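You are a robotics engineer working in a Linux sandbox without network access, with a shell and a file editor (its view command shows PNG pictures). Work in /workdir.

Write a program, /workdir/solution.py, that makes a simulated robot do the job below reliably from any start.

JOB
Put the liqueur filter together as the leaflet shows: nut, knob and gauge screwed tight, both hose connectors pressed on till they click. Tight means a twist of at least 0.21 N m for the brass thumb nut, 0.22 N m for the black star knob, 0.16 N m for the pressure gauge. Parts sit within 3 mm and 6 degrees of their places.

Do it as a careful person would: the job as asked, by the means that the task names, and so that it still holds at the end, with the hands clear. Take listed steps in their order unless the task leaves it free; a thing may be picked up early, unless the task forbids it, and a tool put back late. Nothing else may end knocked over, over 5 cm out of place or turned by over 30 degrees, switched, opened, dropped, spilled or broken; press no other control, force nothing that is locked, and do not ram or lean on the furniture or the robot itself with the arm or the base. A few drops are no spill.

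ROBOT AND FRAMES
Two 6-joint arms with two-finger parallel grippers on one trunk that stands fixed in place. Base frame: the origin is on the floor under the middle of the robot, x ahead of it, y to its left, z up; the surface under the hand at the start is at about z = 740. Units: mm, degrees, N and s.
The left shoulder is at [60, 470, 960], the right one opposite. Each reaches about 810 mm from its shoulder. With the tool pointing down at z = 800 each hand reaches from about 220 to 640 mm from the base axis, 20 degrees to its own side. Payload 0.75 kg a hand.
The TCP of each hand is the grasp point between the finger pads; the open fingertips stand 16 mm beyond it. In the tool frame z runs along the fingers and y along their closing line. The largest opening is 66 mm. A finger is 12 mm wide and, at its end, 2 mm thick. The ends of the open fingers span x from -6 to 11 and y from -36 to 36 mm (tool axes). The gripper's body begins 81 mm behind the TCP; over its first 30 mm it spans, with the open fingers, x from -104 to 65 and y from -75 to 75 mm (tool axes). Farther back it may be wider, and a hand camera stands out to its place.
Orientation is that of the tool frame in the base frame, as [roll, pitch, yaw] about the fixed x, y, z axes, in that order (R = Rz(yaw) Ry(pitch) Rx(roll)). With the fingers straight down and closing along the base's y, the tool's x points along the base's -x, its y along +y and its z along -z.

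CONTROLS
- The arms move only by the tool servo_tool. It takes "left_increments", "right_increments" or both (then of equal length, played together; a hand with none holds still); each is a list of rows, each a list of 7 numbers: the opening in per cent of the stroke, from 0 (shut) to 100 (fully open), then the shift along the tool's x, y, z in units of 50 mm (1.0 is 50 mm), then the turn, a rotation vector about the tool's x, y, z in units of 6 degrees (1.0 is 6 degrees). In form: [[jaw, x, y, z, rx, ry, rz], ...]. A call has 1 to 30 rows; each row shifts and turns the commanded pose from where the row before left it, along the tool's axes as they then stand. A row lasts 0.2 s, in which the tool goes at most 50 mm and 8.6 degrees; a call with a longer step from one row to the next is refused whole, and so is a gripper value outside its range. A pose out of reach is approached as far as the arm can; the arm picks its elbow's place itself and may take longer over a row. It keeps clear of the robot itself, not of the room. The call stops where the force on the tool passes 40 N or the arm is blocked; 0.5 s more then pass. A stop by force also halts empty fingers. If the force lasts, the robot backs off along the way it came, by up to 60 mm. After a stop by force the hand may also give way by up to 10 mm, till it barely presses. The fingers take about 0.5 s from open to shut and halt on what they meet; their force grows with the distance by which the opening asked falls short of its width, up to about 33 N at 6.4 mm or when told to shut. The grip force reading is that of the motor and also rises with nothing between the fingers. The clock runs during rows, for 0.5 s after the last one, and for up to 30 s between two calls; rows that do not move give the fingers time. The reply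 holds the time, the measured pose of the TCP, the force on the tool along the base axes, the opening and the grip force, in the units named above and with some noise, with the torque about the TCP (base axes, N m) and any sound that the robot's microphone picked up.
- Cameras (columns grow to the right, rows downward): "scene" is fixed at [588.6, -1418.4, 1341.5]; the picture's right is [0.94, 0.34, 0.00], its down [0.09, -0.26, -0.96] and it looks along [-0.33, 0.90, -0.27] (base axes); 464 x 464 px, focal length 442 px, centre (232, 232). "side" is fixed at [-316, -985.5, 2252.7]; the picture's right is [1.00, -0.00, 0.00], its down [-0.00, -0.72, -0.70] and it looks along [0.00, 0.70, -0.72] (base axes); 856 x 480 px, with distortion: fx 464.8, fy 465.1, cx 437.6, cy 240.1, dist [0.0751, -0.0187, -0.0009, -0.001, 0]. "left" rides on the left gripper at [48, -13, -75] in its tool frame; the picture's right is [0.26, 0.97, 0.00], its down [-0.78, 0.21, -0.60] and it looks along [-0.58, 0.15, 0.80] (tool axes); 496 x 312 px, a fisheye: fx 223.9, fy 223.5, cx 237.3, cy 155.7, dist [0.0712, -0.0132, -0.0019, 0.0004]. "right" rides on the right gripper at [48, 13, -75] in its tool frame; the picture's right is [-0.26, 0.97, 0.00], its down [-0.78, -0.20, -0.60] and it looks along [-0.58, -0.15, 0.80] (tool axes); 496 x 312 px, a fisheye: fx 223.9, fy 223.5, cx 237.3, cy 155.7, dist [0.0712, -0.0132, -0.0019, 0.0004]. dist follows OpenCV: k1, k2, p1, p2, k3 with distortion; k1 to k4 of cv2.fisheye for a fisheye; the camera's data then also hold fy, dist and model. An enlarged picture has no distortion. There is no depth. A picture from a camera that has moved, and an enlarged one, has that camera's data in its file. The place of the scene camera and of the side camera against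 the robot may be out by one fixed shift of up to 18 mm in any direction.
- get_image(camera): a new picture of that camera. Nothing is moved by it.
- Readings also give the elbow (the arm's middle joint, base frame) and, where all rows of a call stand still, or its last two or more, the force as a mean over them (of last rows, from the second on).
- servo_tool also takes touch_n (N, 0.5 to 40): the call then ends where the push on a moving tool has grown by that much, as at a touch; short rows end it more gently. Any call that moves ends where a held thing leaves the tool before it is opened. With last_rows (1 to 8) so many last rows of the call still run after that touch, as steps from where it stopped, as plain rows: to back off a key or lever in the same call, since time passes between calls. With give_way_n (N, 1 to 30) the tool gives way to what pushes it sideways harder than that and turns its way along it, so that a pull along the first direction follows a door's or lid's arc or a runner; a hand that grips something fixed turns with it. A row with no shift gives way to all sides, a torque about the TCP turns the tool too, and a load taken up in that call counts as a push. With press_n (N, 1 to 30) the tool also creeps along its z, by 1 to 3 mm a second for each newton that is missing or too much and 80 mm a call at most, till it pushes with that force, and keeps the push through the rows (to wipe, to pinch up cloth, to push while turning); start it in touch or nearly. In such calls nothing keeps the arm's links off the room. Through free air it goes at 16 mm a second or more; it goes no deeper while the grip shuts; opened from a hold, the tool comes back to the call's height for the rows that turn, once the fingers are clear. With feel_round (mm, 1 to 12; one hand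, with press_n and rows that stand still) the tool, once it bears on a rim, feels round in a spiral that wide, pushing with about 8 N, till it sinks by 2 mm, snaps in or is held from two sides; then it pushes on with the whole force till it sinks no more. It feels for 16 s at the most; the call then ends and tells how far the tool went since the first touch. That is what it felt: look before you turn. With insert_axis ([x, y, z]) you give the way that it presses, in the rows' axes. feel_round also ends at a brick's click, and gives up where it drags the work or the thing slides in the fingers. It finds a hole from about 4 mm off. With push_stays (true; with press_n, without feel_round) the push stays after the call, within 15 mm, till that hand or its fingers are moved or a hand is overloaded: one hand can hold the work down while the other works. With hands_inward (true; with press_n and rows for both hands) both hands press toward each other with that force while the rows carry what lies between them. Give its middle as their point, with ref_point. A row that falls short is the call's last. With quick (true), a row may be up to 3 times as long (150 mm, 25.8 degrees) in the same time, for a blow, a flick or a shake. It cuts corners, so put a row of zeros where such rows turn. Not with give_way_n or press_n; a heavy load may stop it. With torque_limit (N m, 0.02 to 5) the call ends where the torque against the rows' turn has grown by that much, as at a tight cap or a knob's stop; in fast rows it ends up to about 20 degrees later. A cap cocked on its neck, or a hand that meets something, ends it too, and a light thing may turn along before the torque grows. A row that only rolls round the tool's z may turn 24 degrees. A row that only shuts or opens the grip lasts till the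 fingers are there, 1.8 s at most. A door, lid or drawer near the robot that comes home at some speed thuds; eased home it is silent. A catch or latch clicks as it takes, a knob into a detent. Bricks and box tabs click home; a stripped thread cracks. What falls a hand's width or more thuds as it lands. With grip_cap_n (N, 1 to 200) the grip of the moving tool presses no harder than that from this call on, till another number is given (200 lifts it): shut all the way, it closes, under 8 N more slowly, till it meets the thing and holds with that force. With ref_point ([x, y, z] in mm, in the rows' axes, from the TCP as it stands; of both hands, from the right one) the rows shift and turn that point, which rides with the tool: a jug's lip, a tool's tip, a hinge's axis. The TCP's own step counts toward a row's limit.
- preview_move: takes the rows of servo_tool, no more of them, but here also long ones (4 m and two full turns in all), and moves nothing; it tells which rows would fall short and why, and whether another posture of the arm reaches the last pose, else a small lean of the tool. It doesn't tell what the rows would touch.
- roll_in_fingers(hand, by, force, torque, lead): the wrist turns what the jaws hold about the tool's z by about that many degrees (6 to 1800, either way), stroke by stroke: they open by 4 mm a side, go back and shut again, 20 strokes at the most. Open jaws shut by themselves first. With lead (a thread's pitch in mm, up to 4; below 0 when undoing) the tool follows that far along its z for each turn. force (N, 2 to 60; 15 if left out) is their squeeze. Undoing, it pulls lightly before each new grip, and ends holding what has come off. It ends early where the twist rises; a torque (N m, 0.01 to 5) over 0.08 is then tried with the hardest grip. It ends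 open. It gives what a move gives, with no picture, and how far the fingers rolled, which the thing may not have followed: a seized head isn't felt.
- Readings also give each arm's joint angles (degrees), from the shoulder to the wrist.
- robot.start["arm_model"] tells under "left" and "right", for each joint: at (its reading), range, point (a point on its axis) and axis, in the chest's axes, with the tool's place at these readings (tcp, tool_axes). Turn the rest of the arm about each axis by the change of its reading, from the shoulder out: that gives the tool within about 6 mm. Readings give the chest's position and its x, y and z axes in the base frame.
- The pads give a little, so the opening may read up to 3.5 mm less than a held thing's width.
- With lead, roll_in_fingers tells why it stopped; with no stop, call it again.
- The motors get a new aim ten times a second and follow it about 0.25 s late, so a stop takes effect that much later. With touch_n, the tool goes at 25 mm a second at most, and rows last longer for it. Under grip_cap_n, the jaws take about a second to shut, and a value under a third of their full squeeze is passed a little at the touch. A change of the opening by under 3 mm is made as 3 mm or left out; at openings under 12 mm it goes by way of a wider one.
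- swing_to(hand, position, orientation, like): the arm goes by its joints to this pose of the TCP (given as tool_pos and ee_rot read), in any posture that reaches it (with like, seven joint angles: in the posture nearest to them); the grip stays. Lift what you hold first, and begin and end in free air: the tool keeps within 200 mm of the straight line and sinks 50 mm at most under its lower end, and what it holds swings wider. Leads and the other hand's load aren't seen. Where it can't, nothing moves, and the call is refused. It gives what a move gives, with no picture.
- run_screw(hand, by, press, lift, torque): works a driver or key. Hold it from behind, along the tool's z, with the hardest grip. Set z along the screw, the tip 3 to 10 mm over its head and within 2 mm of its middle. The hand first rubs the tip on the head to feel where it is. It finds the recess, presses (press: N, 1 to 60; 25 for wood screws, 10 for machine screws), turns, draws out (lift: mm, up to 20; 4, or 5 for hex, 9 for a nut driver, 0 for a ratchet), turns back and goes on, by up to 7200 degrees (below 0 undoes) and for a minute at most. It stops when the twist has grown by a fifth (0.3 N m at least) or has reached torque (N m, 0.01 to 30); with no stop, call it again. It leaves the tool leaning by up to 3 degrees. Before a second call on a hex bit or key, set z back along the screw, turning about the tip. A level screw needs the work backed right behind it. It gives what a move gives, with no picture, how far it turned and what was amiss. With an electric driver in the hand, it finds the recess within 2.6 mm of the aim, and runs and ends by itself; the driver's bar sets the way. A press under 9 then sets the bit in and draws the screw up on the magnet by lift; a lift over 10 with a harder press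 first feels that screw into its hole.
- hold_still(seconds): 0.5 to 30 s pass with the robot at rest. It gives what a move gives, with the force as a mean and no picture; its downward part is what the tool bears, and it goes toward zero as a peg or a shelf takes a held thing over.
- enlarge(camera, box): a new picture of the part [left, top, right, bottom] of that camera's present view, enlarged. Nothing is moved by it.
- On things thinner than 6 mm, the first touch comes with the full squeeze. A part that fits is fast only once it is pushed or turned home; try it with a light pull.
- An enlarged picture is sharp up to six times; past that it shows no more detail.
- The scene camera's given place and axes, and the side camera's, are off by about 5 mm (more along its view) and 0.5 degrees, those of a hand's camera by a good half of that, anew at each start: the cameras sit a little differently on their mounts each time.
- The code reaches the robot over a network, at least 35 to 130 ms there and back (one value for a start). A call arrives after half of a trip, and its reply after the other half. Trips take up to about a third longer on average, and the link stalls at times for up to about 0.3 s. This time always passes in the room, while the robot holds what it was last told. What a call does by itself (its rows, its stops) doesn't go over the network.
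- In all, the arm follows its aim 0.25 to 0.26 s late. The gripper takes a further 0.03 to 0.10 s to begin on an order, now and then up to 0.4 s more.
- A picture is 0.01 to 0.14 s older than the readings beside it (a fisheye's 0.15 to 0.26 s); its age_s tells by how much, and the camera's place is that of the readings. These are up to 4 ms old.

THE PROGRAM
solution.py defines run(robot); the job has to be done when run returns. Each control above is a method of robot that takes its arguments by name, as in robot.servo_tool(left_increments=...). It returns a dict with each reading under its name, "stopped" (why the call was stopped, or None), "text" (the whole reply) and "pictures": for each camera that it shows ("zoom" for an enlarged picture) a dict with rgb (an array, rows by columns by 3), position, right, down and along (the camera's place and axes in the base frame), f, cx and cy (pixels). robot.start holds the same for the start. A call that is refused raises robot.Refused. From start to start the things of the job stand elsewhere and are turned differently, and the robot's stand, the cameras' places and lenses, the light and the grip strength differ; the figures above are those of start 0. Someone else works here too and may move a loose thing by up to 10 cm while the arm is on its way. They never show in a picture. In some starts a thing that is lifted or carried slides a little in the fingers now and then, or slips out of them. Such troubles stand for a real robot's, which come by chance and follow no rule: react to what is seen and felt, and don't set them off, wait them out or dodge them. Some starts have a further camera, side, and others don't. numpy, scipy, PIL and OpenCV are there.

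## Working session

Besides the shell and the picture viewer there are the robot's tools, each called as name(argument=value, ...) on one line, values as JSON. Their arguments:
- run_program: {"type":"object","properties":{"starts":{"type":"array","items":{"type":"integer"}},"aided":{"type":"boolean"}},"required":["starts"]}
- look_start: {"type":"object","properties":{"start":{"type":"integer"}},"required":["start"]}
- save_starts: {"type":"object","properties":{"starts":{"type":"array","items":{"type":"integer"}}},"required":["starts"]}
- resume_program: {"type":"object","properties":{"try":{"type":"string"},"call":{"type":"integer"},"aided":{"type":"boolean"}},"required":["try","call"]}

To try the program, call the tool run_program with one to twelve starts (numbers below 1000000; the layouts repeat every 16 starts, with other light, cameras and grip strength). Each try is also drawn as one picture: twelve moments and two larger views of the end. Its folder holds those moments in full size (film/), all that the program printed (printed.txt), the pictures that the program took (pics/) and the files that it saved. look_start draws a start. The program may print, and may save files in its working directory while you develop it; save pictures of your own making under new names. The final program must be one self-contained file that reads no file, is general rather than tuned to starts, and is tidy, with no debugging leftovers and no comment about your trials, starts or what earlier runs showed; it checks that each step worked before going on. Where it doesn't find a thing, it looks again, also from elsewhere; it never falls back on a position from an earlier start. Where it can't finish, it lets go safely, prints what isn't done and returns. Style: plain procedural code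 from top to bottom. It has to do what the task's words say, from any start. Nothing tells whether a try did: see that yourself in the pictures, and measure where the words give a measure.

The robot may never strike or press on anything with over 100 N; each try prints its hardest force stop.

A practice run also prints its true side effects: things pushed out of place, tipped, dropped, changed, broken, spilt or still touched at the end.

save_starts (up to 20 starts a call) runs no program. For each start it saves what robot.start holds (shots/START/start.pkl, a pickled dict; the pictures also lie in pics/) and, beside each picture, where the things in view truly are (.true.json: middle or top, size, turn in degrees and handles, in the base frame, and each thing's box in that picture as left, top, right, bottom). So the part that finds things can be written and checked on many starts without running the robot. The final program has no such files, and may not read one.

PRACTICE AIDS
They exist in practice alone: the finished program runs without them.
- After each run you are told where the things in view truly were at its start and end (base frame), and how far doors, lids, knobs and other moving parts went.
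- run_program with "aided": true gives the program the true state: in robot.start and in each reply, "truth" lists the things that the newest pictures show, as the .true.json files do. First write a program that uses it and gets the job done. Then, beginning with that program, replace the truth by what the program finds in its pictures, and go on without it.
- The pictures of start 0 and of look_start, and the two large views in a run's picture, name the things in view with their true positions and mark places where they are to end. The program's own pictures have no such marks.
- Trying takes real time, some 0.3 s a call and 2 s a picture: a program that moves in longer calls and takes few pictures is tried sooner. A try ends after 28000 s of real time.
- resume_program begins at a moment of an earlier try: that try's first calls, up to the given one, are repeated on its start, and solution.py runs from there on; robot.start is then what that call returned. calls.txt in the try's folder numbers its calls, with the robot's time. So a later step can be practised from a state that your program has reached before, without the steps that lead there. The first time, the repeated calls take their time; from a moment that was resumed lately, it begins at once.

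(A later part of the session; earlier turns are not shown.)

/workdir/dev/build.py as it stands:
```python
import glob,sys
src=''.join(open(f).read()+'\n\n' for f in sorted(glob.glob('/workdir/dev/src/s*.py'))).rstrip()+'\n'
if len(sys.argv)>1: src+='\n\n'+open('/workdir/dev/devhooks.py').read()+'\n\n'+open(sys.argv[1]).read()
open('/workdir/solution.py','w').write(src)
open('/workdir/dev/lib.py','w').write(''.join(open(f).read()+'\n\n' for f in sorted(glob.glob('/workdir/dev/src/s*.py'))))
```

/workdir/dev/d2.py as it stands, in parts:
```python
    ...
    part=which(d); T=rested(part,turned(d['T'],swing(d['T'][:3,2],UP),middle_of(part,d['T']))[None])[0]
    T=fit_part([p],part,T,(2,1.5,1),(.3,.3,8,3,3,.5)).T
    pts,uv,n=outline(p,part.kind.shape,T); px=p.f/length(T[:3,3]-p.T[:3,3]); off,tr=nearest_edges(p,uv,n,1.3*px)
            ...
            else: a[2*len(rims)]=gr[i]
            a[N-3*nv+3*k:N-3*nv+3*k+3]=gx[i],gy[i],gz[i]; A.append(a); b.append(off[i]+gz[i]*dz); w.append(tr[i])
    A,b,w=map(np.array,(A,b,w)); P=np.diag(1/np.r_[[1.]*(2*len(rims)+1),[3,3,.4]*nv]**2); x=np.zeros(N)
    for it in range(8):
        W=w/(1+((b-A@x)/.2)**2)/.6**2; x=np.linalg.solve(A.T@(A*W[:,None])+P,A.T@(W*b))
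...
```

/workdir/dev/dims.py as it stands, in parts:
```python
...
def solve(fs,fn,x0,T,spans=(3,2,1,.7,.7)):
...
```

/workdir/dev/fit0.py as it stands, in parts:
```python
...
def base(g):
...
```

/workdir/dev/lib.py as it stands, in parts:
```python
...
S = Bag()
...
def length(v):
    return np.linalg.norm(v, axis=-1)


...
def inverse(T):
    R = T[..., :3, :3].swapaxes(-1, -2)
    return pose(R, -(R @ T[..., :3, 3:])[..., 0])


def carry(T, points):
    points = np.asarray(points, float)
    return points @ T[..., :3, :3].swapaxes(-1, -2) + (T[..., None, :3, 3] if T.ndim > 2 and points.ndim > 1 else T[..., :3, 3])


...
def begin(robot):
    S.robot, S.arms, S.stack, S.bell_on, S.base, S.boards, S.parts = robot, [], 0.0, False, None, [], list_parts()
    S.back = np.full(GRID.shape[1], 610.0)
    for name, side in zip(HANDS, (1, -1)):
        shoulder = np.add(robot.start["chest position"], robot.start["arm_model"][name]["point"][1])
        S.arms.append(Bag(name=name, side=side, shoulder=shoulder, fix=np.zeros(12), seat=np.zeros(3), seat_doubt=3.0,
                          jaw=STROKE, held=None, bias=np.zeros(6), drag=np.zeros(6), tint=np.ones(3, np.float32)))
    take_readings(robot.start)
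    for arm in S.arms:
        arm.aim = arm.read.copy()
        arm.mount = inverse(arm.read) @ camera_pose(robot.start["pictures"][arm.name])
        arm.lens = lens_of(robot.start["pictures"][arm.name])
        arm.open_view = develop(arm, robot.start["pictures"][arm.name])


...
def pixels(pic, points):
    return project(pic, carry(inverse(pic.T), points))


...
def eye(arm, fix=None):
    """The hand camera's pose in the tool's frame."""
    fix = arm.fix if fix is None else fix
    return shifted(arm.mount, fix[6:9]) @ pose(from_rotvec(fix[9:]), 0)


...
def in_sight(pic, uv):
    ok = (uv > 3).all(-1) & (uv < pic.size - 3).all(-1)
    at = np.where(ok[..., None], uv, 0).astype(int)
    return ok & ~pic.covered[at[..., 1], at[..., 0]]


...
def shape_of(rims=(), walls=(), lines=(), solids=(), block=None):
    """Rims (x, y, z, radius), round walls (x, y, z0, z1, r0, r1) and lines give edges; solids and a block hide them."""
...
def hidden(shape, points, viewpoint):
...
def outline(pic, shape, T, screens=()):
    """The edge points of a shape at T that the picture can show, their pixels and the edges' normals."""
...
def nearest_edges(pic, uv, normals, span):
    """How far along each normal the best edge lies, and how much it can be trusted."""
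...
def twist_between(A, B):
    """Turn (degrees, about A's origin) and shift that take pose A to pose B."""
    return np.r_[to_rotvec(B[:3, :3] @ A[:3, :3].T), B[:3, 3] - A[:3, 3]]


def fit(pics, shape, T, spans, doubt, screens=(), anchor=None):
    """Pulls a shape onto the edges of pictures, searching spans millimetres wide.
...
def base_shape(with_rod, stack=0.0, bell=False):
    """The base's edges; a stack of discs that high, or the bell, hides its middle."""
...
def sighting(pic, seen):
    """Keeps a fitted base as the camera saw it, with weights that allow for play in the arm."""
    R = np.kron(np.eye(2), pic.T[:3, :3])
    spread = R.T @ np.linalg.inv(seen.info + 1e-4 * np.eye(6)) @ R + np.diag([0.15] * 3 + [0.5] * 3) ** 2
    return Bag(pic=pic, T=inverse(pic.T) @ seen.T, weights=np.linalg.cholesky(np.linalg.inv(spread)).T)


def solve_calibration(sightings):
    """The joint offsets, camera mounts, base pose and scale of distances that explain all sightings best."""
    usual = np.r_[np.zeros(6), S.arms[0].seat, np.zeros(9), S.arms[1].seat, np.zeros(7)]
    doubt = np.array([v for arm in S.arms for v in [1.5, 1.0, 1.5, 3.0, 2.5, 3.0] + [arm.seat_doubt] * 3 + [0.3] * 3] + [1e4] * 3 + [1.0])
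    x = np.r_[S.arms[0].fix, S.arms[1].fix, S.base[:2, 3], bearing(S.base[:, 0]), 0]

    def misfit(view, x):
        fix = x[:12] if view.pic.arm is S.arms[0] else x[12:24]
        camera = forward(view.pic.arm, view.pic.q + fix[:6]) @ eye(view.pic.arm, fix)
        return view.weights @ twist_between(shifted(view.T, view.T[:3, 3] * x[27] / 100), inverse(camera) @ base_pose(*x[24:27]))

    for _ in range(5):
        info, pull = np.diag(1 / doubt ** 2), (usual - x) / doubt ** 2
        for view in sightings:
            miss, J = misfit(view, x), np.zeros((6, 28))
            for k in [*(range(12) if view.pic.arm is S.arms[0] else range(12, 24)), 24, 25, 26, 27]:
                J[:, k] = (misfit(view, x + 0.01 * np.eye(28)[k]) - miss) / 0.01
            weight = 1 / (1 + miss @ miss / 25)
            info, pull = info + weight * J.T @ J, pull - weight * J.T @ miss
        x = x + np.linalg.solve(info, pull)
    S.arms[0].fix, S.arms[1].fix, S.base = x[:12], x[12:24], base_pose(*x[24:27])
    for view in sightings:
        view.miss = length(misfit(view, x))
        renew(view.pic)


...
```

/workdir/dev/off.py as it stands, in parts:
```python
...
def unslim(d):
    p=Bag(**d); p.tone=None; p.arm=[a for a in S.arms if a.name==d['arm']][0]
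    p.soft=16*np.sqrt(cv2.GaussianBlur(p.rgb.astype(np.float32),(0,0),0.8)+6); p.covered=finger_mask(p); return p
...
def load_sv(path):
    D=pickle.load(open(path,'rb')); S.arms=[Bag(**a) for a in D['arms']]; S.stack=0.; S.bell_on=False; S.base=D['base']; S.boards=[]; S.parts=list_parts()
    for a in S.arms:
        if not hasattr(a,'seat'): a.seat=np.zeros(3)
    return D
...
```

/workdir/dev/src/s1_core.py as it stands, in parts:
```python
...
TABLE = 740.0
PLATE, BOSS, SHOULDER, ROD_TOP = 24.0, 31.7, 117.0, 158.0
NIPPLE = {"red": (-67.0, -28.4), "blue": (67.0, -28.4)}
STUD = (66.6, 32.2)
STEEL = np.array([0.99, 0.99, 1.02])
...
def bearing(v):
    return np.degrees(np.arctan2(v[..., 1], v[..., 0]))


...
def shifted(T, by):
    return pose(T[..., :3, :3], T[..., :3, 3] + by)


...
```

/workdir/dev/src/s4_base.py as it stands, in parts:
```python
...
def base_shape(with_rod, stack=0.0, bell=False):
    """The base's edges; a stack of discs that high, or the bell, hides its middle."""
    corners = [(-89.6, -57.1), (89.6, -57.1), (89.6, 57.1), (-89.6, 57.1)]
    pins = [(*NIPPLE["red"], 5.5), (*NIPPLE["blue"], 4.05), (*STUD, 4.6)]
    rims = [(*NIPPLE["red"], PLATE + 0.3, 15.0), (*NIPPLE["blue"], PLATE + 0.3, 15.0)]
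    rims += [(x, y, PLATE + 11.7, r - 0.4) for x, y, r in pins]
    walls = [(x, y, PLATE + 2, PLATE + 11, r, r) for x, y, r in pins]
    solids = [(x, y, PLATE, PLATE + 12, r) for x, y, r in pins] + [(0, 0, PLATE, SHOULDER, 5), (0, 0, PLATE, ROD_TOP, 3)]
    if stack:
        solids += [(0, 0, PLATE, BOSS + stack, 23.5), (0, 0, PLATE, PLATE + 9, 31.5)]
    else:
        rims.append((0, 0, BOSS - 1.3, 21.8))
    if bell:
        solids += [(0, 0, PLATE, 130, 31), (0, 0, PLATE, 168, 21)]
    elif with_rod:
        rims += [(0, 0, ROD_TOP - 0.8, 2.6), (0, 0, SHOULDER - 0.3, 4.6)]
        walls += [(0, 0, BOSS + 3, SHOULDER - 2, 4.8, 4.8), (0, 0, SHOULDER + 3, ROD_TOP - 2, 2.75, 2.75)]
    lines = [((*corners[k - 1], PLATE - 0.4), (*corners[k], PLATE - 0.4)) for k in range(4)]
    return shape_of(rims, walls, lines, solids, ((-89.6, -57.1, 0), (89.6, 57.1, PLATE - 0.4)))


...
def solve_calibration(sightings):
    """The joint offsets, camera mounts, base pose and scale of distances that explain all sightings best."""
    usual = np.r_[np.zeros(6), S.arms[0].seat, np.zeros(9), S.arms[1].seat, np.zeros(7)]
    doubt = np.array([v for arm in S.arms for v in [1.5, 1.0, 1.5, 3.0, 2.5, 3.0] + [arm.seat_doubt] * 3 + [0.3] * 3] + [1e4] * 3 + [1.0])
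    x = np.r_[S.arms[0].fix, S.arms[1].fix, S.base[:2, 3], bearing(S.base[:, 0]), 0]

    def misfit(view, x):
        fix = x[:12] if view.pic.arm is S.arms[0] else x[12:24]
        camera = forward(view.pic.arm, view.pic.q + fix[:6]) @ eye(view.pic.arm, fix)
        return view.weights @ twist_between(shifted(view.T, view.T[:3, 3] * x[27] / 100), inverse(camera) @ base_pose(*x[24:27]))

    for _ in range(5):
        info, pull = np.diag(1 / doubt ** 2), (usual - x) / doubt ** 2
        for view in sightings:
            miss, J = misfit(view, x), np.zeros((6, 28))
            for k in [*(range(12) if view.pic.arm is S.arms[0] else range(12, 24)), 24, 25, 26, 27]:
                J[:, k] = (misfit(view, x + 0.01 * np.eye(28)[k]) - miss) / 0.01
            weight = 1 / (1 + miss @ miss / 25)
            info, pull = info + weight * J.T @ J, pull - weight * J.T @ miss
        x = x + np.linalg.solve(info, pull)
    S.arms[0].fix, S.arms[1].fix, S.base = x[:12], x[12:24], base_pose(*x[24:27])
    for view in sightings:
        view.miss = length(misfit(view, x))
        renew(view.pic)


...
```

View /workdir/dev/v.png

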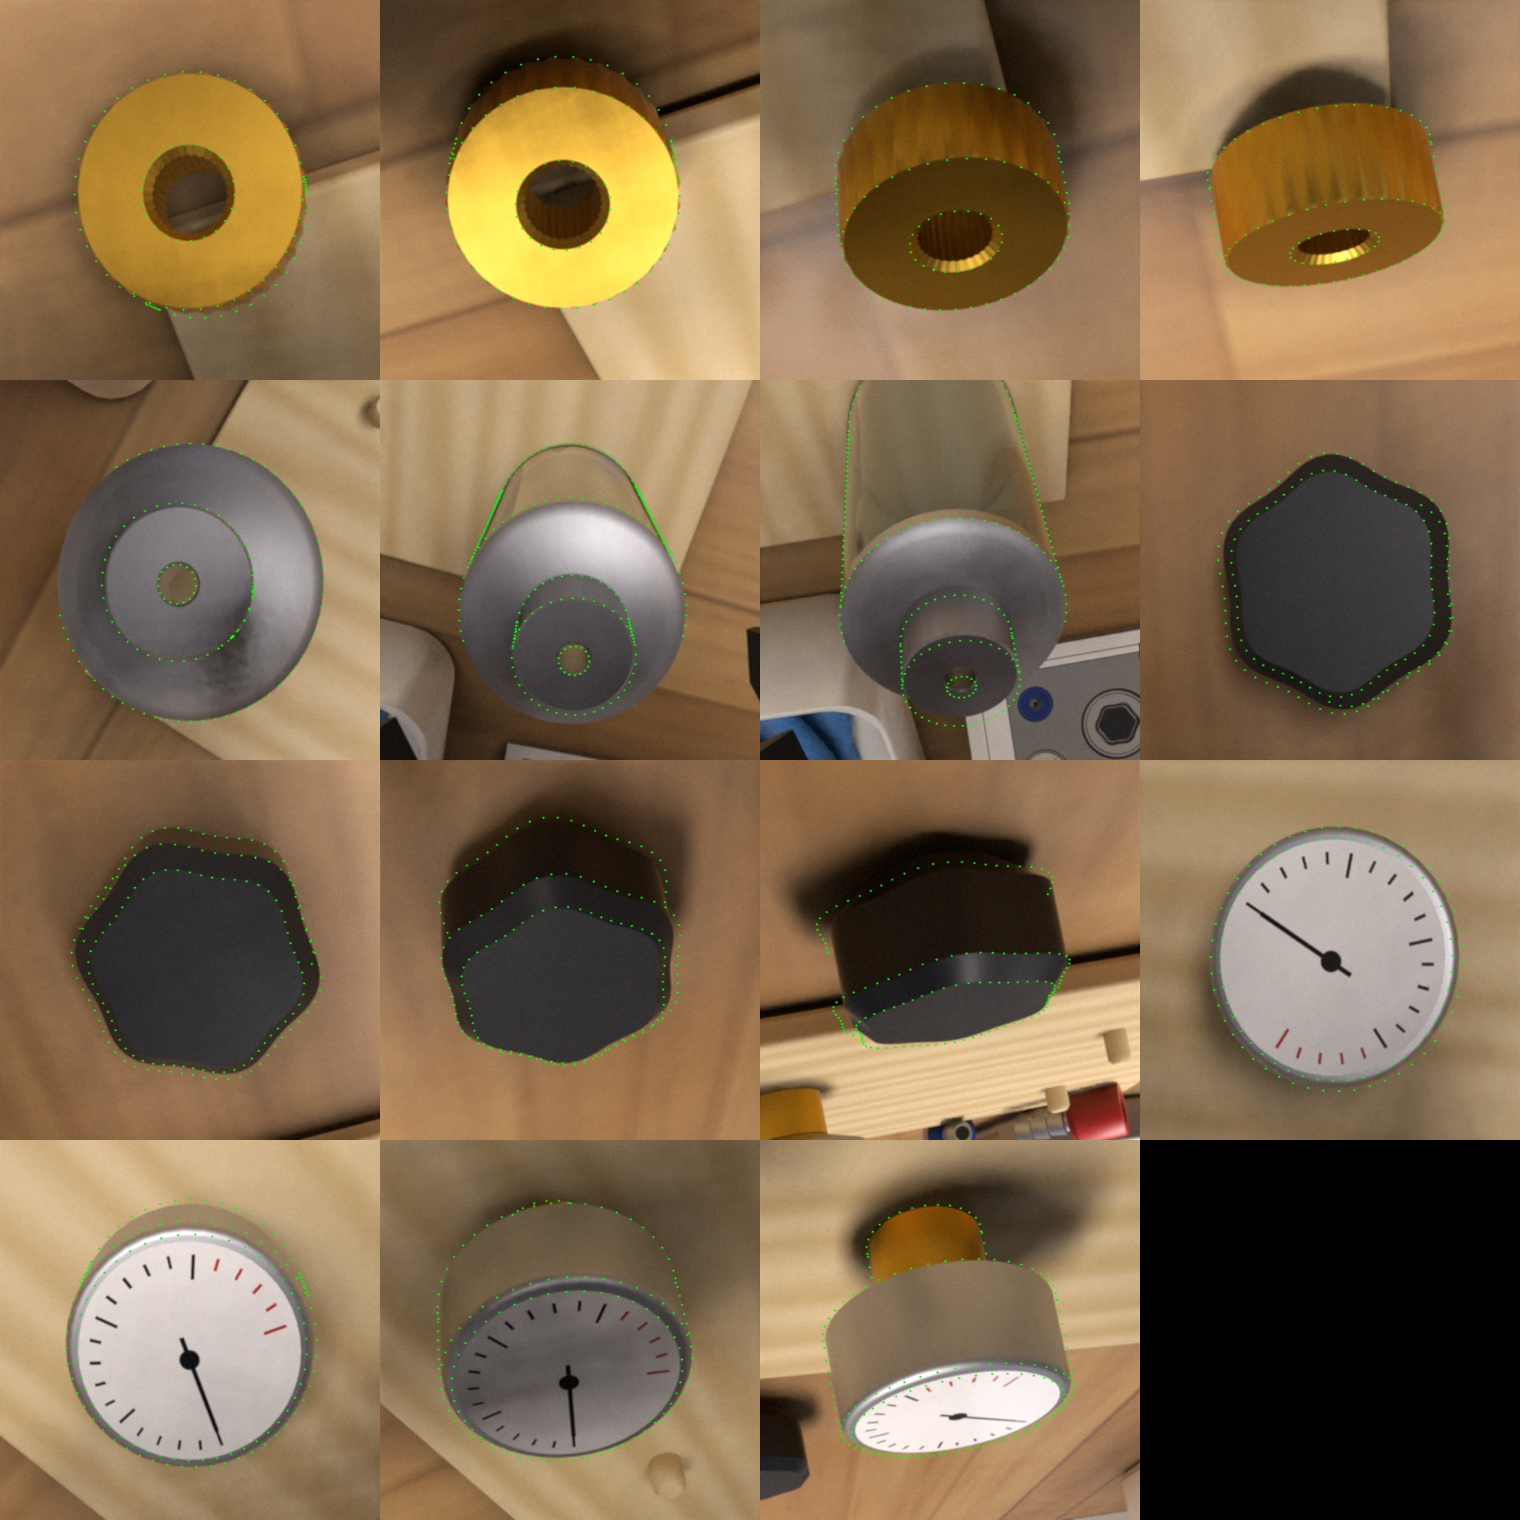

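```bash
cd /workdir; ls runs/*/cal.pkl runs/*/*.pkl | grep -v "/k[0-9]" | tr '\n' ' '; cat dev/t_cal.py; cat dev/t_sv.py | head -40; ls dev/sv 2>/dev/null
```

```text
runs/004_start0/log.pkl runs/004_start10/log.pkl runs/004_start7/log.pkl runs/005_start0/out.pkl runs/005_start3/out.pkl runs/006_start0/cal.pkl runs/006_start0/cal.pkl runs/006_start1/cal.pkl runs/006_start1/cal.pkl runs/007_start0/calpics.pkl runs/007_start0/state_cal.pkl runs/007_start7/calpics.pkl runs/007_start7/state_cal.pkl runs/010_start0/state_nut.pkl runs/010_start0/state_nut2.pkl runs/011_start0/state_end.pkl runs/012_start0/state_stop.pkl runs/013_start16/state_sv.pkl runs/013_start16/sv.pkl runs/013_start17/state_sv.pkl runs/013_start17/sv.pkl runs/014_start18/state_sv.pkl runs/014_start18/sv.pkl runs/014_start19/state_sv.pkl runs/014_start19/sv.pkl runs/014_start20/state_sv.pkl runs/014_start20/sv.pkl runs/014_start21/state_sv.pkl runs/014_start21/sv.pkl runs/014_start23/state_sv.pkl runs/014_start23/sv.pkl runs/014_start24/state_sv.pkl runs/014_start24/sv.pkl runs/014_start25/state_sv.pkl runs/014_start25/sv.pkl runs/014_start26/state_sv.pkl runs/014_start26/sv.pkl runs/014_start30/state_sv.pkl runs/014_start30/sv.pkl runs/015_start28/state_sv.pkl runs/015_start28/sv.pkl runs/015_start31/state_sv.pkl runs/015_start31/sv.pkl runs/016_start32/state_sv.pkl runs/016_start33/state_sv.pkl runs/016_start36/state_sv.pkl runs/016_start39/state_sv.pkl runs/017_start32/state_discs.pkl runs/017_start32/state_sv.pkl runs/017_start33/state_discs.pkl runs/017_start33/state_sv.pkl runs/017_start36/state_discs.pkl runs/017_start36/state_sv.pkl runs/017_start39/state_discs.pkl runs/017_start39/state_sv.pkl runs/018_start32/state_discs.pkl runs/018_start32/state_sv.pkl runs/018_start33/state_sv.pkl runs/018_start36/state_sv.pkl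 runs/019_start32/joints.pkl runs/019_start33/joints.pkl runs/020_start32/m.pkl runs/020_start33/m.pkl runs/021_start32/m.pkl runs/022_start32/m.pkl runs/023_start32/state_gauge.pkl runs/024_start34/state_sv.pkl runs/024_start39/state_sv.pkl def travel(arm,T,**o):
    r=sweep(arm,T,**o)
    log(arm.name,'travel',r,gap(tool(arm),T),tool(arm)[:3,3]-T[:3,3],arm.bias)
def park(arm): travel(arm,pose(pointing(0,0),[300,arm.side*400,1020]))
def run(robot):
    begin(robot); t0=time.time()
    found=[]
    for arm in S.arms:
        park(other(arm)); travel(arm,pose(pointing(-arm.side*45,5),[330,arm.side*120,1030]),rest=3)
        seen=spot_base(photo(arm)); log(arm.name,seen and (seen.T[:3,3],bearing(seen.T[:,0]),seen.score,seen.count))
        if seen: found.append(seen)
    T=max(found,key=lambda s:s.score).T; S.base=base_pose(*T[:2,3],bearing(T[:,0]))
    V=calibrate()
    B=truth('filter base')[0]
    print('base err',S.base[:2,3]-B['centre'][:2],round(bearing(S.base[:,0])-B['yaw'],2),np.array([v.miss for v in V]).round(1))
    for arm in S.arms: print(arm.fix,arm.tint)
    print(time.time()-t0,time.process_time())
    pics=[slim(v.pic) for v in V]
    for arm in S.arms:
        park(other(arm)); travel(arm,pose(pointing(0,0),[430,arm.side*280,900]),rest=3)
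        for w in (66,44,20,0):
            set_jaw(arm,w,5); pics.append(slim(photo(arm)))
        set_jaw(arm,66)
    pickle.dump((pics,[dict(vars(a),open_view=None) for a in S.arms],S.base,robot.start['truth']),open('cal.pkl','wb'))
def run(robot):
    start(robot); t0=time.time(); D=dict(tips=[],survey=[],wide=[],truth={})
    def note():
        for t in S.reply.get('truth') or []: D['truth'][t['name'],tuple(t['centre'])]=t
    def zoom(arm,box):
        r=S.robot.enlarge(camera=arm.name,box=box)
        for t in r.get('truth') or []: D['truth'][t['name'],tuple(t['centre'])]=t
        return develop(arm,r['pictures']['zoom'])
    D['starts']=[slim(a.open_view) for a in S.arms]
    find_base([(430,0),(430,130),(430,-130)]); log('base found',S.reply['t'],S.base[:3,3])
    V=calibrate(); log('cal',S.reply['t'],[round(v.miss,1) for v in V])
    D['cal']=[slim(v.pic) for v in V]; D['sight']=[(v.T,v.weights) for v in V]
    for arm in S.arms[::-1]:
        park(other(arm))
        for k,T in enumerate(lookouts(arm)):
            travel(arm,T); D['wide'].append(slim(photo(arm)))
            for u in (40,236): D['survey'].append(slim(zoom(arm,[u,0,u+200,200])))
            if k in (1,4): D['tips'].append(slim(closeup(arm,carry(tool(arm),[[2,y*42,z] for y in (-1,1) for z in (0,16)]))))
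    B=[t for t in D['truth'].values() if t['name']=='filter base'][0]
    S.parts=list_parts()
    for arm in S.arms:
        take_turn(arm); set_jaw(arm,6)
        spots=[carry(S.base,[-60,28,PLATE])]
        if length((spots[0]-arm.shoulder)[:2])>575: spots=[]
        spots.append(np.array([250,arm.side*430,TABLE]))
        for p in spots:
            R=pointing(bearing(p-carry(S.base,[0,0,0]))+90,0)
            R=min((R,R@about_z(180)),key=lambda R:strain(joints_for(arm,pose(R,p+UP*60))))
            T=pose(R,p+UP*26)
            if slack(joints_for(arm,T))<0 or clearance(arm,surroundings(),T[None],6,6)[0]<5: log('skip'); continue
            travel(arm,shifted(T,UP*190)); glide(arm,T,30); settle(arm,T,1); glide(arm,shifted(T,-UP*24),2,free=False,touch_n=4); say('touch',arm)
            log('TIP',arm.name,'plate' if p[2]>750 else 'table',(carry(tool(arm),[3,0,16])[2]-p[2]).round(2),'fix-seat',arm.fix[6:9]-arm.seat)
            glide(arm,shifted(T,UP*190),35)
        set_jaw(arm,66)
    park(S.arms[1]); S.parts=[]
    B=[t for t in D['truth'].values() if t['name']=='filter base'][0]
    print('err',S.base[:2,3]-B['centre'][:2],round(bearing(S.base[:,0])-B['yaw'],2),'t',S.reply['t'],round(time.time()-t0))
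    D['arms']=[dict(vars(a),open_view=None) for a in S.arms]; D['base']=S.base
    pickle.dump(D,open('sv.pkl','wb')); save_state('sv')
16.pkl
17.pkl
18.pkl
19.pkl
20.pkl
21.pkl
23.pkl
24.pkl
25.pkl
26.pkl
28.pkl
30.pkl
31.pkl
w16.p
w17.p
w18.p
w19.p
w20.p
w21.p
w23.p
w24.p
w25.p
w26.p
w28.p
w30.p
w31.p
```

```bash
cd /workdir/dev; cat > d3.py <<'E'
from off import *
import glob,inspect,re
src=inspect.getsource(lib.solve_calibration).replace("    for view in sightings:\n        view.miss","    S.scale=x[27]\n    for view in sightings:\n        view.miss"); exec(src,vars(lib))
for f in sorted(glob.glob('sv/[0-9]*.pkl')):
    D=load_sv(f); P=[unslim(d) for d in D['cal']]
    for a in S.arms:
        if not hasattr(a,'seat_doubt'): a.seat_doubt=3.
    V=[sighting(p,fit([p],base_shape(True),S.base,(1.5,1,.7),(.7,.7,.7,3,3,3))) for p in P]
    lib.solve_calibration(V); B=[t for t in D['truth'].values() if t['name']=='filter base'][0]
    print(f,'scale %.2f'%S.scale,'err',S.base[:2,3]-B['centre'][:2],'miss %.1f'%np.mean([v.miss for v in V]),S.arms[0].fix[:9],S.arms[1].fix[:9])
E
python3 d3.py
```

```text
sv/16.pkl scale -0.87 err [8.09 4.92] miss 1.8 [ 0.99  0.12  0.17 -4.44 -1.88  0.16  2.7   0.04 -4.88] [-1.46  0.04 -0.29  4.56 -1.9   1.04  1.37  2.21 -5.96]
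sv/17.pkl scale -0.87 err [-1.01  0.43] miss 1.7 [-0.55  0.01 -0.05  0.96  1.77 -1.14  1.73  1.05 -0.85] [ 0.89 -0.02  0.09 -1.48 -0.4  -0.28  0.03  1.04  1.77]
sv/18.pkl scale -1.04 err [ 1.05 -0.02] miss 1.5 [-1.06 -0.13  0.5   2.58 -0.62  1.34 -0.14 -1.12 -0.73] [-0.85 -0.11  0.5   1.54  0.23  2.   -1.64 -1.3   4.07]
sv/19.pkl scale -0.82 err [4.8  3.99] miss 1.9 [ 0.02  0.13 -0.01 -1.65 -0.1   0.11  1.83 -0.78 -5.46] [ 0.8  -0.09  0.05 -0.57 -2.7   2.95 -6.99 -3.99  7.98]
sv/20.pkl scale -0.77 err [-0.58  3.43] miss 1.8 [ 0.16  0.23 -0.   -2.06  0.91 -0.67  0.7   0.53 -1.3 ] [ 2.19  0.23 -0.01 -4.49 -1.62  0.16  1.41  4.16 -1.2 ]
sv/21.pkl scale -0.94 err [4.1  5.02] miss 1.5 [-0.83 -0.1   0.2  -0.25  1.42  1.23  2.16 -0.61 -0.87] [-0.57 -0.26  0.31  3.45 -2.03  1.91 -0.98 -2.32  1.02]
sv/23.pkl scale -0.82 err [-1.5  -1.01] miss 2.1 [ 0.12 -0.18  0.07  0.98 -0.47  2.83  4.03 -0.42 -3.16] [ 0.46  0.1   0.12 -1.76  0.69  0.97 -1.11 -3.19  3.51]
sv/24.pkl scale -0.96 err [-7.79  2.17] miss 1.7 [ 1.21  0.48 -0.11 -4.44  2.01  0.34 -0.95 -1.75 -2.16] [ 0.08  0.16 -0.2   0.34  1.65  0.8  -3.88 -3.25  2.61]
sv/25.pkl scale -1.00 err [2.64 1.43] miss 1.9 [ 0.22  0.33 -0.02 -1.34 -0.5  -0.7   2.99  0.96 -4.14] [ 0.29  0.28 -0.06 -0.5  -1.1  -0.08  4.82  2.02 -2.65]
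sv/26.pkl scale -0.82 err [-0.4  -0.48] miss 1.8 [ 1.79  0.35  0.04 -4.11 -0.74  4.    0.49 -1.62 -0.21] [-1.08  0.01  0.2   1.83  1.32  0.94 -4.13  0.41  0.19]
sv/28.pkl scale -1.00 err [ 3.22 -1.61] miss 2.1 [-0.18  0.36 -0.31  0.49 -0.67 -2.89  1.06  2.11 -2.31] [-0.98  0.32 -0.26  1.6   0.19 -0.18 -1.06  0.76 -1.44]
sv/30.pkl scale -0.81 err [ 4.71 -3.83] miss 1.7 [ 0.39  0.46 -0.61  0.09 -1.33 -4.15 -0.83 -3.11 -0.57] [ 0.73  0.43 -0.25 -3.27 -0.73  2.96 -3.18 -5.45  2.87]
sv/31.pkl scale -0.61 err [ 8.22 -5.28] miss 2.6 [-0.45 -0.1   0.04  2.82 -3.05  3.38  1.96 -0.8  -5.98] [-2.07 -0.4   0.12  2.91  0.55 -0.77 -3.45  1.92  4.06]
```

```bash
cd /workdir/dev; grep -h -A12 '"name": "filter base"' ../shots/0/pics/*scene*.true.json | tr -d ' \n' | cut -c1-300; echo; python3 - <<'E'
import json,glob
for t in json.load(open(glob.glob('/workdir/shots/0/pics/*scene*.true.json')[0])) if 1 else []:
    print(t if isinstance(t,str) else (t['name'],t.get('size')),end='; ')
E
cat > d4.py <<'E'
from off import *
import glob,inspect
src=inspect.getsource(lib.solve_calibration).replace("    for view in sightings:\n        view.miss","    S.scale=x[27]\n    for view in sightings:\n        view.miss"); exec(src,vars(lib))
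P0=dict(hx=89.6,hy=57.1,ez=23.6,nx=67.,ny=-28.4,pr=15.,pz=24.3,sx=66.6,sy=32.2,rr=5.5,rb=4.05,rs=4.6,tz=35.7,sz=35.7,br=21.8,bz=30.4,topz=157.2,topr=2.6,shz=116.7,shr=4.6,r1=4.8,r2=2.75)
for k in 'hx hy nx ny pr sx sy'.split(): P0[k]*=.9913
def model(P):
    p=Bag(**P); corners=[(-p.hx,-p.hy),(p.hx,-p.hy),(p.hx,p.hy),(-p.hx,p.hy)]
    pins=[(-p.nx,p.ny,p.rr,p.tz),(p.nx,p.ny,p.rb,p.tz),(p.sx,p.sy,p.rs,p.sz)]
    rims=[(-p.nx,p.ny,p.pz,p.pr),(p.nx,p.ny,p.pz,p.pr)]+[(x,y,z,r-.4) for x,y,r,z in pins]+[(0,0,p.bz,p.br),(0,0,p.topz,p.topr),(0,0,p.shz,p.shr)]
    walls=[(x,y,26,35,r,r) for x,y,r,z in pins]+[(0,0,35,115,p.r1,p.r1),(0,0,120,156,p.r2,p.r2)]
    solids=[(x,y,24,z,r) for x,y,r,z in pins]+[(0,0,24,117,4.8),(0,0,24,157,2.7)]
    lines=[((*corners[k-1],p.ez),(*corners[k],p.ez)) for k in range(4)]
    return shape_of(rims,walls,lines,solids,((-p.hx,-p.hy,0),(p.hx,p.hy,p.ez)))
def allpts(pic,sh,T):
    s=Bag(**vars(sh)); s.solids=[]; s.block=None; c=pic.covered; pic.covered=0*c>0; i0=lib.in_sight; lib.in_sight=lambda p,uv:np.ones(len(uv),bool)
    r=lib.outline(pic,s,T); lib.in_sight=i0; pic.covered=c; return r
names=list(P0); sets=[]
for f in sorted(glob.glob('sv/[0-9]*.pkl'))[::2]:
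    D=load_sv(f); sets.append((S.arms,S.base,[unslim(d) for d in D['cal']]))
for it in range(3):
    sh=model(P0); H=np.eye(len(names))/1.**2; g=np.zeros(len(names)); sc=[]; res=[]
    var=[model({**P0,k:P0[k]+.002}) for k in names]
    for n,(arms,base,pics) in enumerate(sets):
        S.arms,S.base=arms,base
        V=[sighting(p,fit([p],sh,S.base,(1.5,1,.7),(.7,.7,.7,3,3,3))) for p in pics]; lib.solve_calibration(V); sc.append(S.scale); sets[n]=(arms,S.base,pics)
        for p in pics:
            T=fit([p],sh,S.base,(1.5,1,.7),(.3,.3,.3,1,1,1)).T
            pts,uv,nr=allpts(p,sh,T); vis=in_sight(p,uv)&~hidden(sh,carry(inverse(T),pts),carry(inverse(T),p.T[:3,3])); px=p.f/length(T[:3,3]-p.T[:3,3])
            off,tr=nearest_edges(p,uv,nr,max(2,1.2*px)); tr=tr*vis; J=[]
            for v in var:
                u2=allpts(p,v,T)[1]; J.append(((u2-uv)*nr).sum(1)/.002 if len(u2)==len(uv) else 0*off)
            G=((pixels(p,pts+.05*np.eye(3)[:,None])-uv)*nr).sum(2).T/.05
            A=np.c_[np.array(J).T,np.radians(np.cross(pts-T[:3,3],G)),G]/px; b=off/px; w=tr/(1+(b/.3)**2)/.8**2
            pr=np.diag(1/np.array([.15]*3+[.5]*3)**2); M=A.T@(A*w[:,None]); r=A.T@(w*b); M[-6:,-6:]+=pr; r[-6:]+=pr@twist_between(T,S.base)
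            K=M[:-6,-6:]@np.linalg.inv(M[-6:,-6:]); H+=M[:-6,:-6]-K@M[-6:,:-6]; g+=r[:-6]-K@r[-6:]; res.append(np.median(abs(b[tr>.5])))
    x=np.linalg.solve(H,g)
    for k,d in zip(names,x): P0[k]+=1.3*d
    print('scale',np.round(sc,2),'res %.3f'%np.mean(res),{k:round(float(v),2) for k,v in P0.items()})
E
python3 d4.py
```

```text
{"time_s":0.0,"things":[{"name":"filterbase","centre":[442.0,110.0,819.0],"size":[180.0,115.0,158.0],"yaw":-10.0,"tilt":0,"foot_top_z":[740.0,898.0],"box":[308,236,367,287]},{"name":"redsealring","centre":[324.0,448.0,748.0],"size":[60.0,60.0,8.0],"yaw":87.0,"tilt":9,"foot_top_z":[740.0,757.0],"box"

time_s; things; scale [-0.04 -0.28 -0.24 -0.48 -0.33 -0.37 -0.09] res 0.186 {'hx': 88.54, 'hy': 56.37, 'ez': 23.55, 'nx': 66.15, 'ny': -28.09, 'pr': 14.85, 'pz': 24.45, 'sx': 65.83, 'sy': 31.83, 'rr': 5.53, 'rb': 4.05, 'rs': 4.58, 'tz': 35.82, 'sz': 35.8, 'br': 21.54, 'bz': 30.29, 'topz': 156.83, 'topr': 2.51, 'shz': 116.43, 'shr': 4.63, 'r1': 4.77, 'r2': 2.79}
scale [ 0.08 -0.19  0.   -0.25 -0.15 -0.07 -0.03] res 0.152 {'hx': 88.48, 'hy': 56.27, 'ez': 23.52, 'nx': 66.1, 'ny': -28.08, 'pr': 14.85, 'pz': 24.55, 'sx': 65.81, 'sy': 31.79, 'rr': 5.55, 'rb': 4.05, 'rs': 4.57, 'tz': 35.87, 'sz': 35.88, 'br': 21.49, 'bz': 30.23, 'topz': 156.51, 'topr': 2.47, 'shz': 115.83, 'shr': 4.79, 'r1': 4.77, 'r2': 2.8}
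scale [ 0.15 -0.21  0.08 -0.14 -0.05  0.01 -0.01] res 0.144 {'hx': 88.48, 'hy': 56.22, 'ez': 23.51, 'nx': 66.1, 'ny': -28.08, 'pr': 14.85, 'pz': 24.59, 'sx': 65.83, 'sy': 31.78, 'rr': 5.55, 'rb': 4.05, 'rs': 4.56, 'tz': 35.93, 'sz': 35.96, 'br': 21.49, 'bz': 30.26, 'topz': 156.34, 'topr': 2.51, 'shz': 115.71, 'shr': 4.89, 'r1': 4.77, 'r2': 2.81}
```

```bash
cd /workdir; python3 - <<'E'
import json,glob
print([(t['name'][-8:],t['size']) for t in json.load(open(glob.glob('/workdir/shots/0/pics/*scene*.true.json')[0]))['things']])
def sub(p,*pairs):
    s=open(p).read()
    for a,b in pairs:
        assert a in s,a
        s=s.replace(a,b)
    open(p,'w').write(s)
sub('dev/src/s1_core.py',('{"red": (-67.0, -28.4), "blue": (67.0, -28.4)}','{"red": (-66.0, -28.0), "blue": (66.0, -28.0)}'),('(66.6, 32.2)','(65.9, 31.9)'),('24.0, 31.7, 117.0, 158.0','24.0, 32.0, 117.0, 158.0'))
sub('dev/src/s4_base.py',('[(-89.6, -57.1), (89.6, -57.1), (89.6, 57.1), (-89.6, 57.1)]','[(-88.45, -56.2), (88.45, -56.2), (88.45, 56.2), (-88.45, 56.2)]'),
 ('PLATE + 0.3, 15.0), (*NIPPLE["blue"], PLATE + 0.3, 15.0)','PLATE + 0.6, 14.85), (*NIPPLE["blue"], PLATE + 0.6, 14.85)'),('PLATE + 11.7, r - 0.4','PLATE + 11.9, r - 0.4'),
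 ('(0, 0, BOSS - 1.3, 21.8)','(0, 0, BOSS - 1.7, 21.5)'),('[(0, 0, ROD_TOP - 0.8, 2.6), (0, 0, SHOULDER - 0.3, 4.6)]','[(0, 0, ROD_TOP - 1.6, 2.5), (0, 0, SHOULDER - 1.3, 4.85)]'),
 ('2.75, 2.75','2.8, 2.8'),('(0, 0, PLATE, SHOULDER, 5), (0, 0, PLATE, ROD_TOP, 3)','(0, 0, PLATE, SHOULDER - 1.3, 4.9), (0, 0, PLATE, ROD_TOP - 1.6, 2.7)'),
 ('(*corners[k - 1], PLATE - 0.4), (*corners[k], PLATE - 0.4)','(*corners[k - 1], PLATE - 0.5), (*corners[k], PLATE - 0.5)'),('((-89.6, -57.1, 0), (89.6, 57.1, PLATE - 0.4))','((*corners[0], 0), (*corners[2], PLATE - 0.5))'),
 ('camera mounts, base pose and scale of distances that','camera mounts and base pose that'),('S.arms[1].seat, np.zeros(7)]','S.arms[1].seat, np.zeros(6)]'),(' + [1e4] * 3 + [1.0])',' + [1e4] * 3)'),
 ('bearing(S.base[:, 0]), 0]','bearing(S.base[:, 0])]'),('twist_between(shifted(view.T, view.T[:3, 3] * x[27] / 100), inverse','twist_between(view.T, inverse'),
 ('(6, 28)','(6, 27)'),('24, 25, 26, 27]','24, 25, 26]'),('np.eye(28)','np.eye(27)'))
E
cat > dev/sub.py <<'E'
def sub(p,*pairs):
    p='/workdir/dev/'+p; s=open(p).read()
    for a,b in pairs:
        assert a in s,a
        s=s.replace(a,b)
    open(p,'w').write(s)
def between(p,a,b,new):
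    p='/workdir/dev/'+p; s=open(p).read(); i=s.index(a); j=s.index(b,i) if b else len(s)
    open(p,'w').write(s[:i]+new+s[j:])
E
python3 dev/build.py; cd dev; sed -i 's/\[3,3,.4\]\*nv/[3,3,3]*nv/; s/^    for it in range(8):/    if name in MAIN: P[2*len(rims),2*len(rims)]=1e5\n    for it in range(8):/; s/(.3,.3,8,3,3,.5)/(.3,.3,8,3,3,2)/; s/b.append(off\[i\]+gz\[i\]\*dz)/b.append(off[i]+gz[i]*dz-(gr[i]*MAIN.get(name,0) if kk not in rims else 0))/; s/^V=coll/MAIN=dict(disc=-.15,gauge=-.15,bell=-.25)\nV=coll/' d2.py; echo "    print('   dz of views',x[N-3*nv+2::3].round(1))" >> d2.py;  python3 d2.py '../runs/024*/o*look.p' '../runs/018*/o*look.p'
```

```text
[('ter base', [180.0, 115.0, 158.0]), ('eal ring', [60.0, 60.0, 8.0]), ('cer disc', [44.0, 44.0, 10.0]), ('lter pad', [44.0, 44.0, 10.0]), ('cer disc', [44.0, 44.0, 10.0]), ('lter pad', [44.0, 44.0, 10.0]), ('cer disc', [44.0, 44.0, 10.0]), ('lter pad', [44.0, 44.0, 10.0]), ('cer disc', [44.0, 44.0, 10.0]), ('ter bell', [57.0, 57.0, 111.0]), ('humb nut', [32.0, 32.0, 13.0]), ('tar knob', [38.0, 38.0, 21.0]), ('re gauge', [40.0, 40.0, 32.0]), ('onnector', [22.0, 22.0, 45.0]), ('onnector', [22.0, 22.0, 45.0]), ('gs board', [170.0, 250.0, 18.0])]
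ring 11 wall dr -0.12 res 0.07
   z,r 0.5 23.6 -> dz 0.00 dr -0.10 n 297 trust 0.84 good 0.68
   z,r 7.5 29.6 -> dz -0.08 dr 0.02 n 686 trust 1.00 good 0.89
   z,r 8.0 24.3 -> dz -0.08 dr 0.02 n 584 trust 0.94 good 0.77
   dz of views [-0.5 -1.3 -0.9  0.  -0.2 -0.7 -1.   1.3  1.7  1.2  0.4]
disc 22 wall dr -0.00 res 0.08
   z,r 0.3 21.9 -> dz -0.54 dr -0.10 n 436 trust 0.94 good 0.67
   z,r 9.8 21.9 -> dz -0.57 dr -0.09 n 1166 trust 1.00 good 0.94
   z,r 10.0 6.4 -> dz -0.47 dr 0.07 n 484 trust 0.95 good 0.57
   dz of views [-0.9 -3.4 -2.1 -3.1 -1.2 -2.7 -1.7 -1.8 -1.6 -1.2 -0.3 -0.   0.   0.4  0.3  0.7  0.8 -0.2  1.5  1.1  0.8  0.2]
bell 5 wall dr 0.00 res 0.08
   z,r 0.0 28.6 -> dz 0.56 dr -0.19 n 50 trust 0.99 good 0.90
   z,r 90.7 28.7 -> dz 0.49 dr -0.10 n 224 trust 0.89 good 0.79
   z,r 96.0 14.0 -> dz -0.18 dr -0.07 n 74 trust 0.54 good 0.31
   z,r 111.0 3.5 -> dz -0.40 dr 0.11 n 85 trust 0.66 good 0.41
   z,r 111.0 14.0 -> dz -0.84 dr -0.11 n 190 trust 0.61 good 0.42
   dz of views [-0.4  0.  -1.  -1.3 -0.6]
knob 8 wall dr 0.00 res 0.04
   z,r 5.7 0 -> dz 0.01 dr -0.23 n 244 trust 0.83 good 0.55
   z,r 18.0 0 -> dz -0.43 dr -0.30 n 442 trust 0.96 good 0.91
   z,r 21.0 0 -> dz -0.41 dr -0.30 n 480 trust 0.83 good 0.76
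   dz of views [-0.4 -0.6 -1.  -1.2 -0.9 -0.9 -1.2 -1.2]
gauge 7 wall dr 0.00 res 0.07
   z,r 0.0 10.0 -> dz 0.09 dr -0.10 n 48 trust 0.72 good 0.54
   z,r 15.4 20.0 -> dz 0.18 dr -0.10 n 141 trust 0.75 good 0.70
   z,r 31.2 19.8 -> dz -0.08 dr -0.38 n 343 trust 0.92 good 0.50
   z,r 32.0 18.1 -> dz -0.24 dr -0.36 n 322 trust 0.99 good 0.85
   dz of views [ 0.2 -0.3 -0.5  2.7 -0.6 -0.8 -1.2]
```

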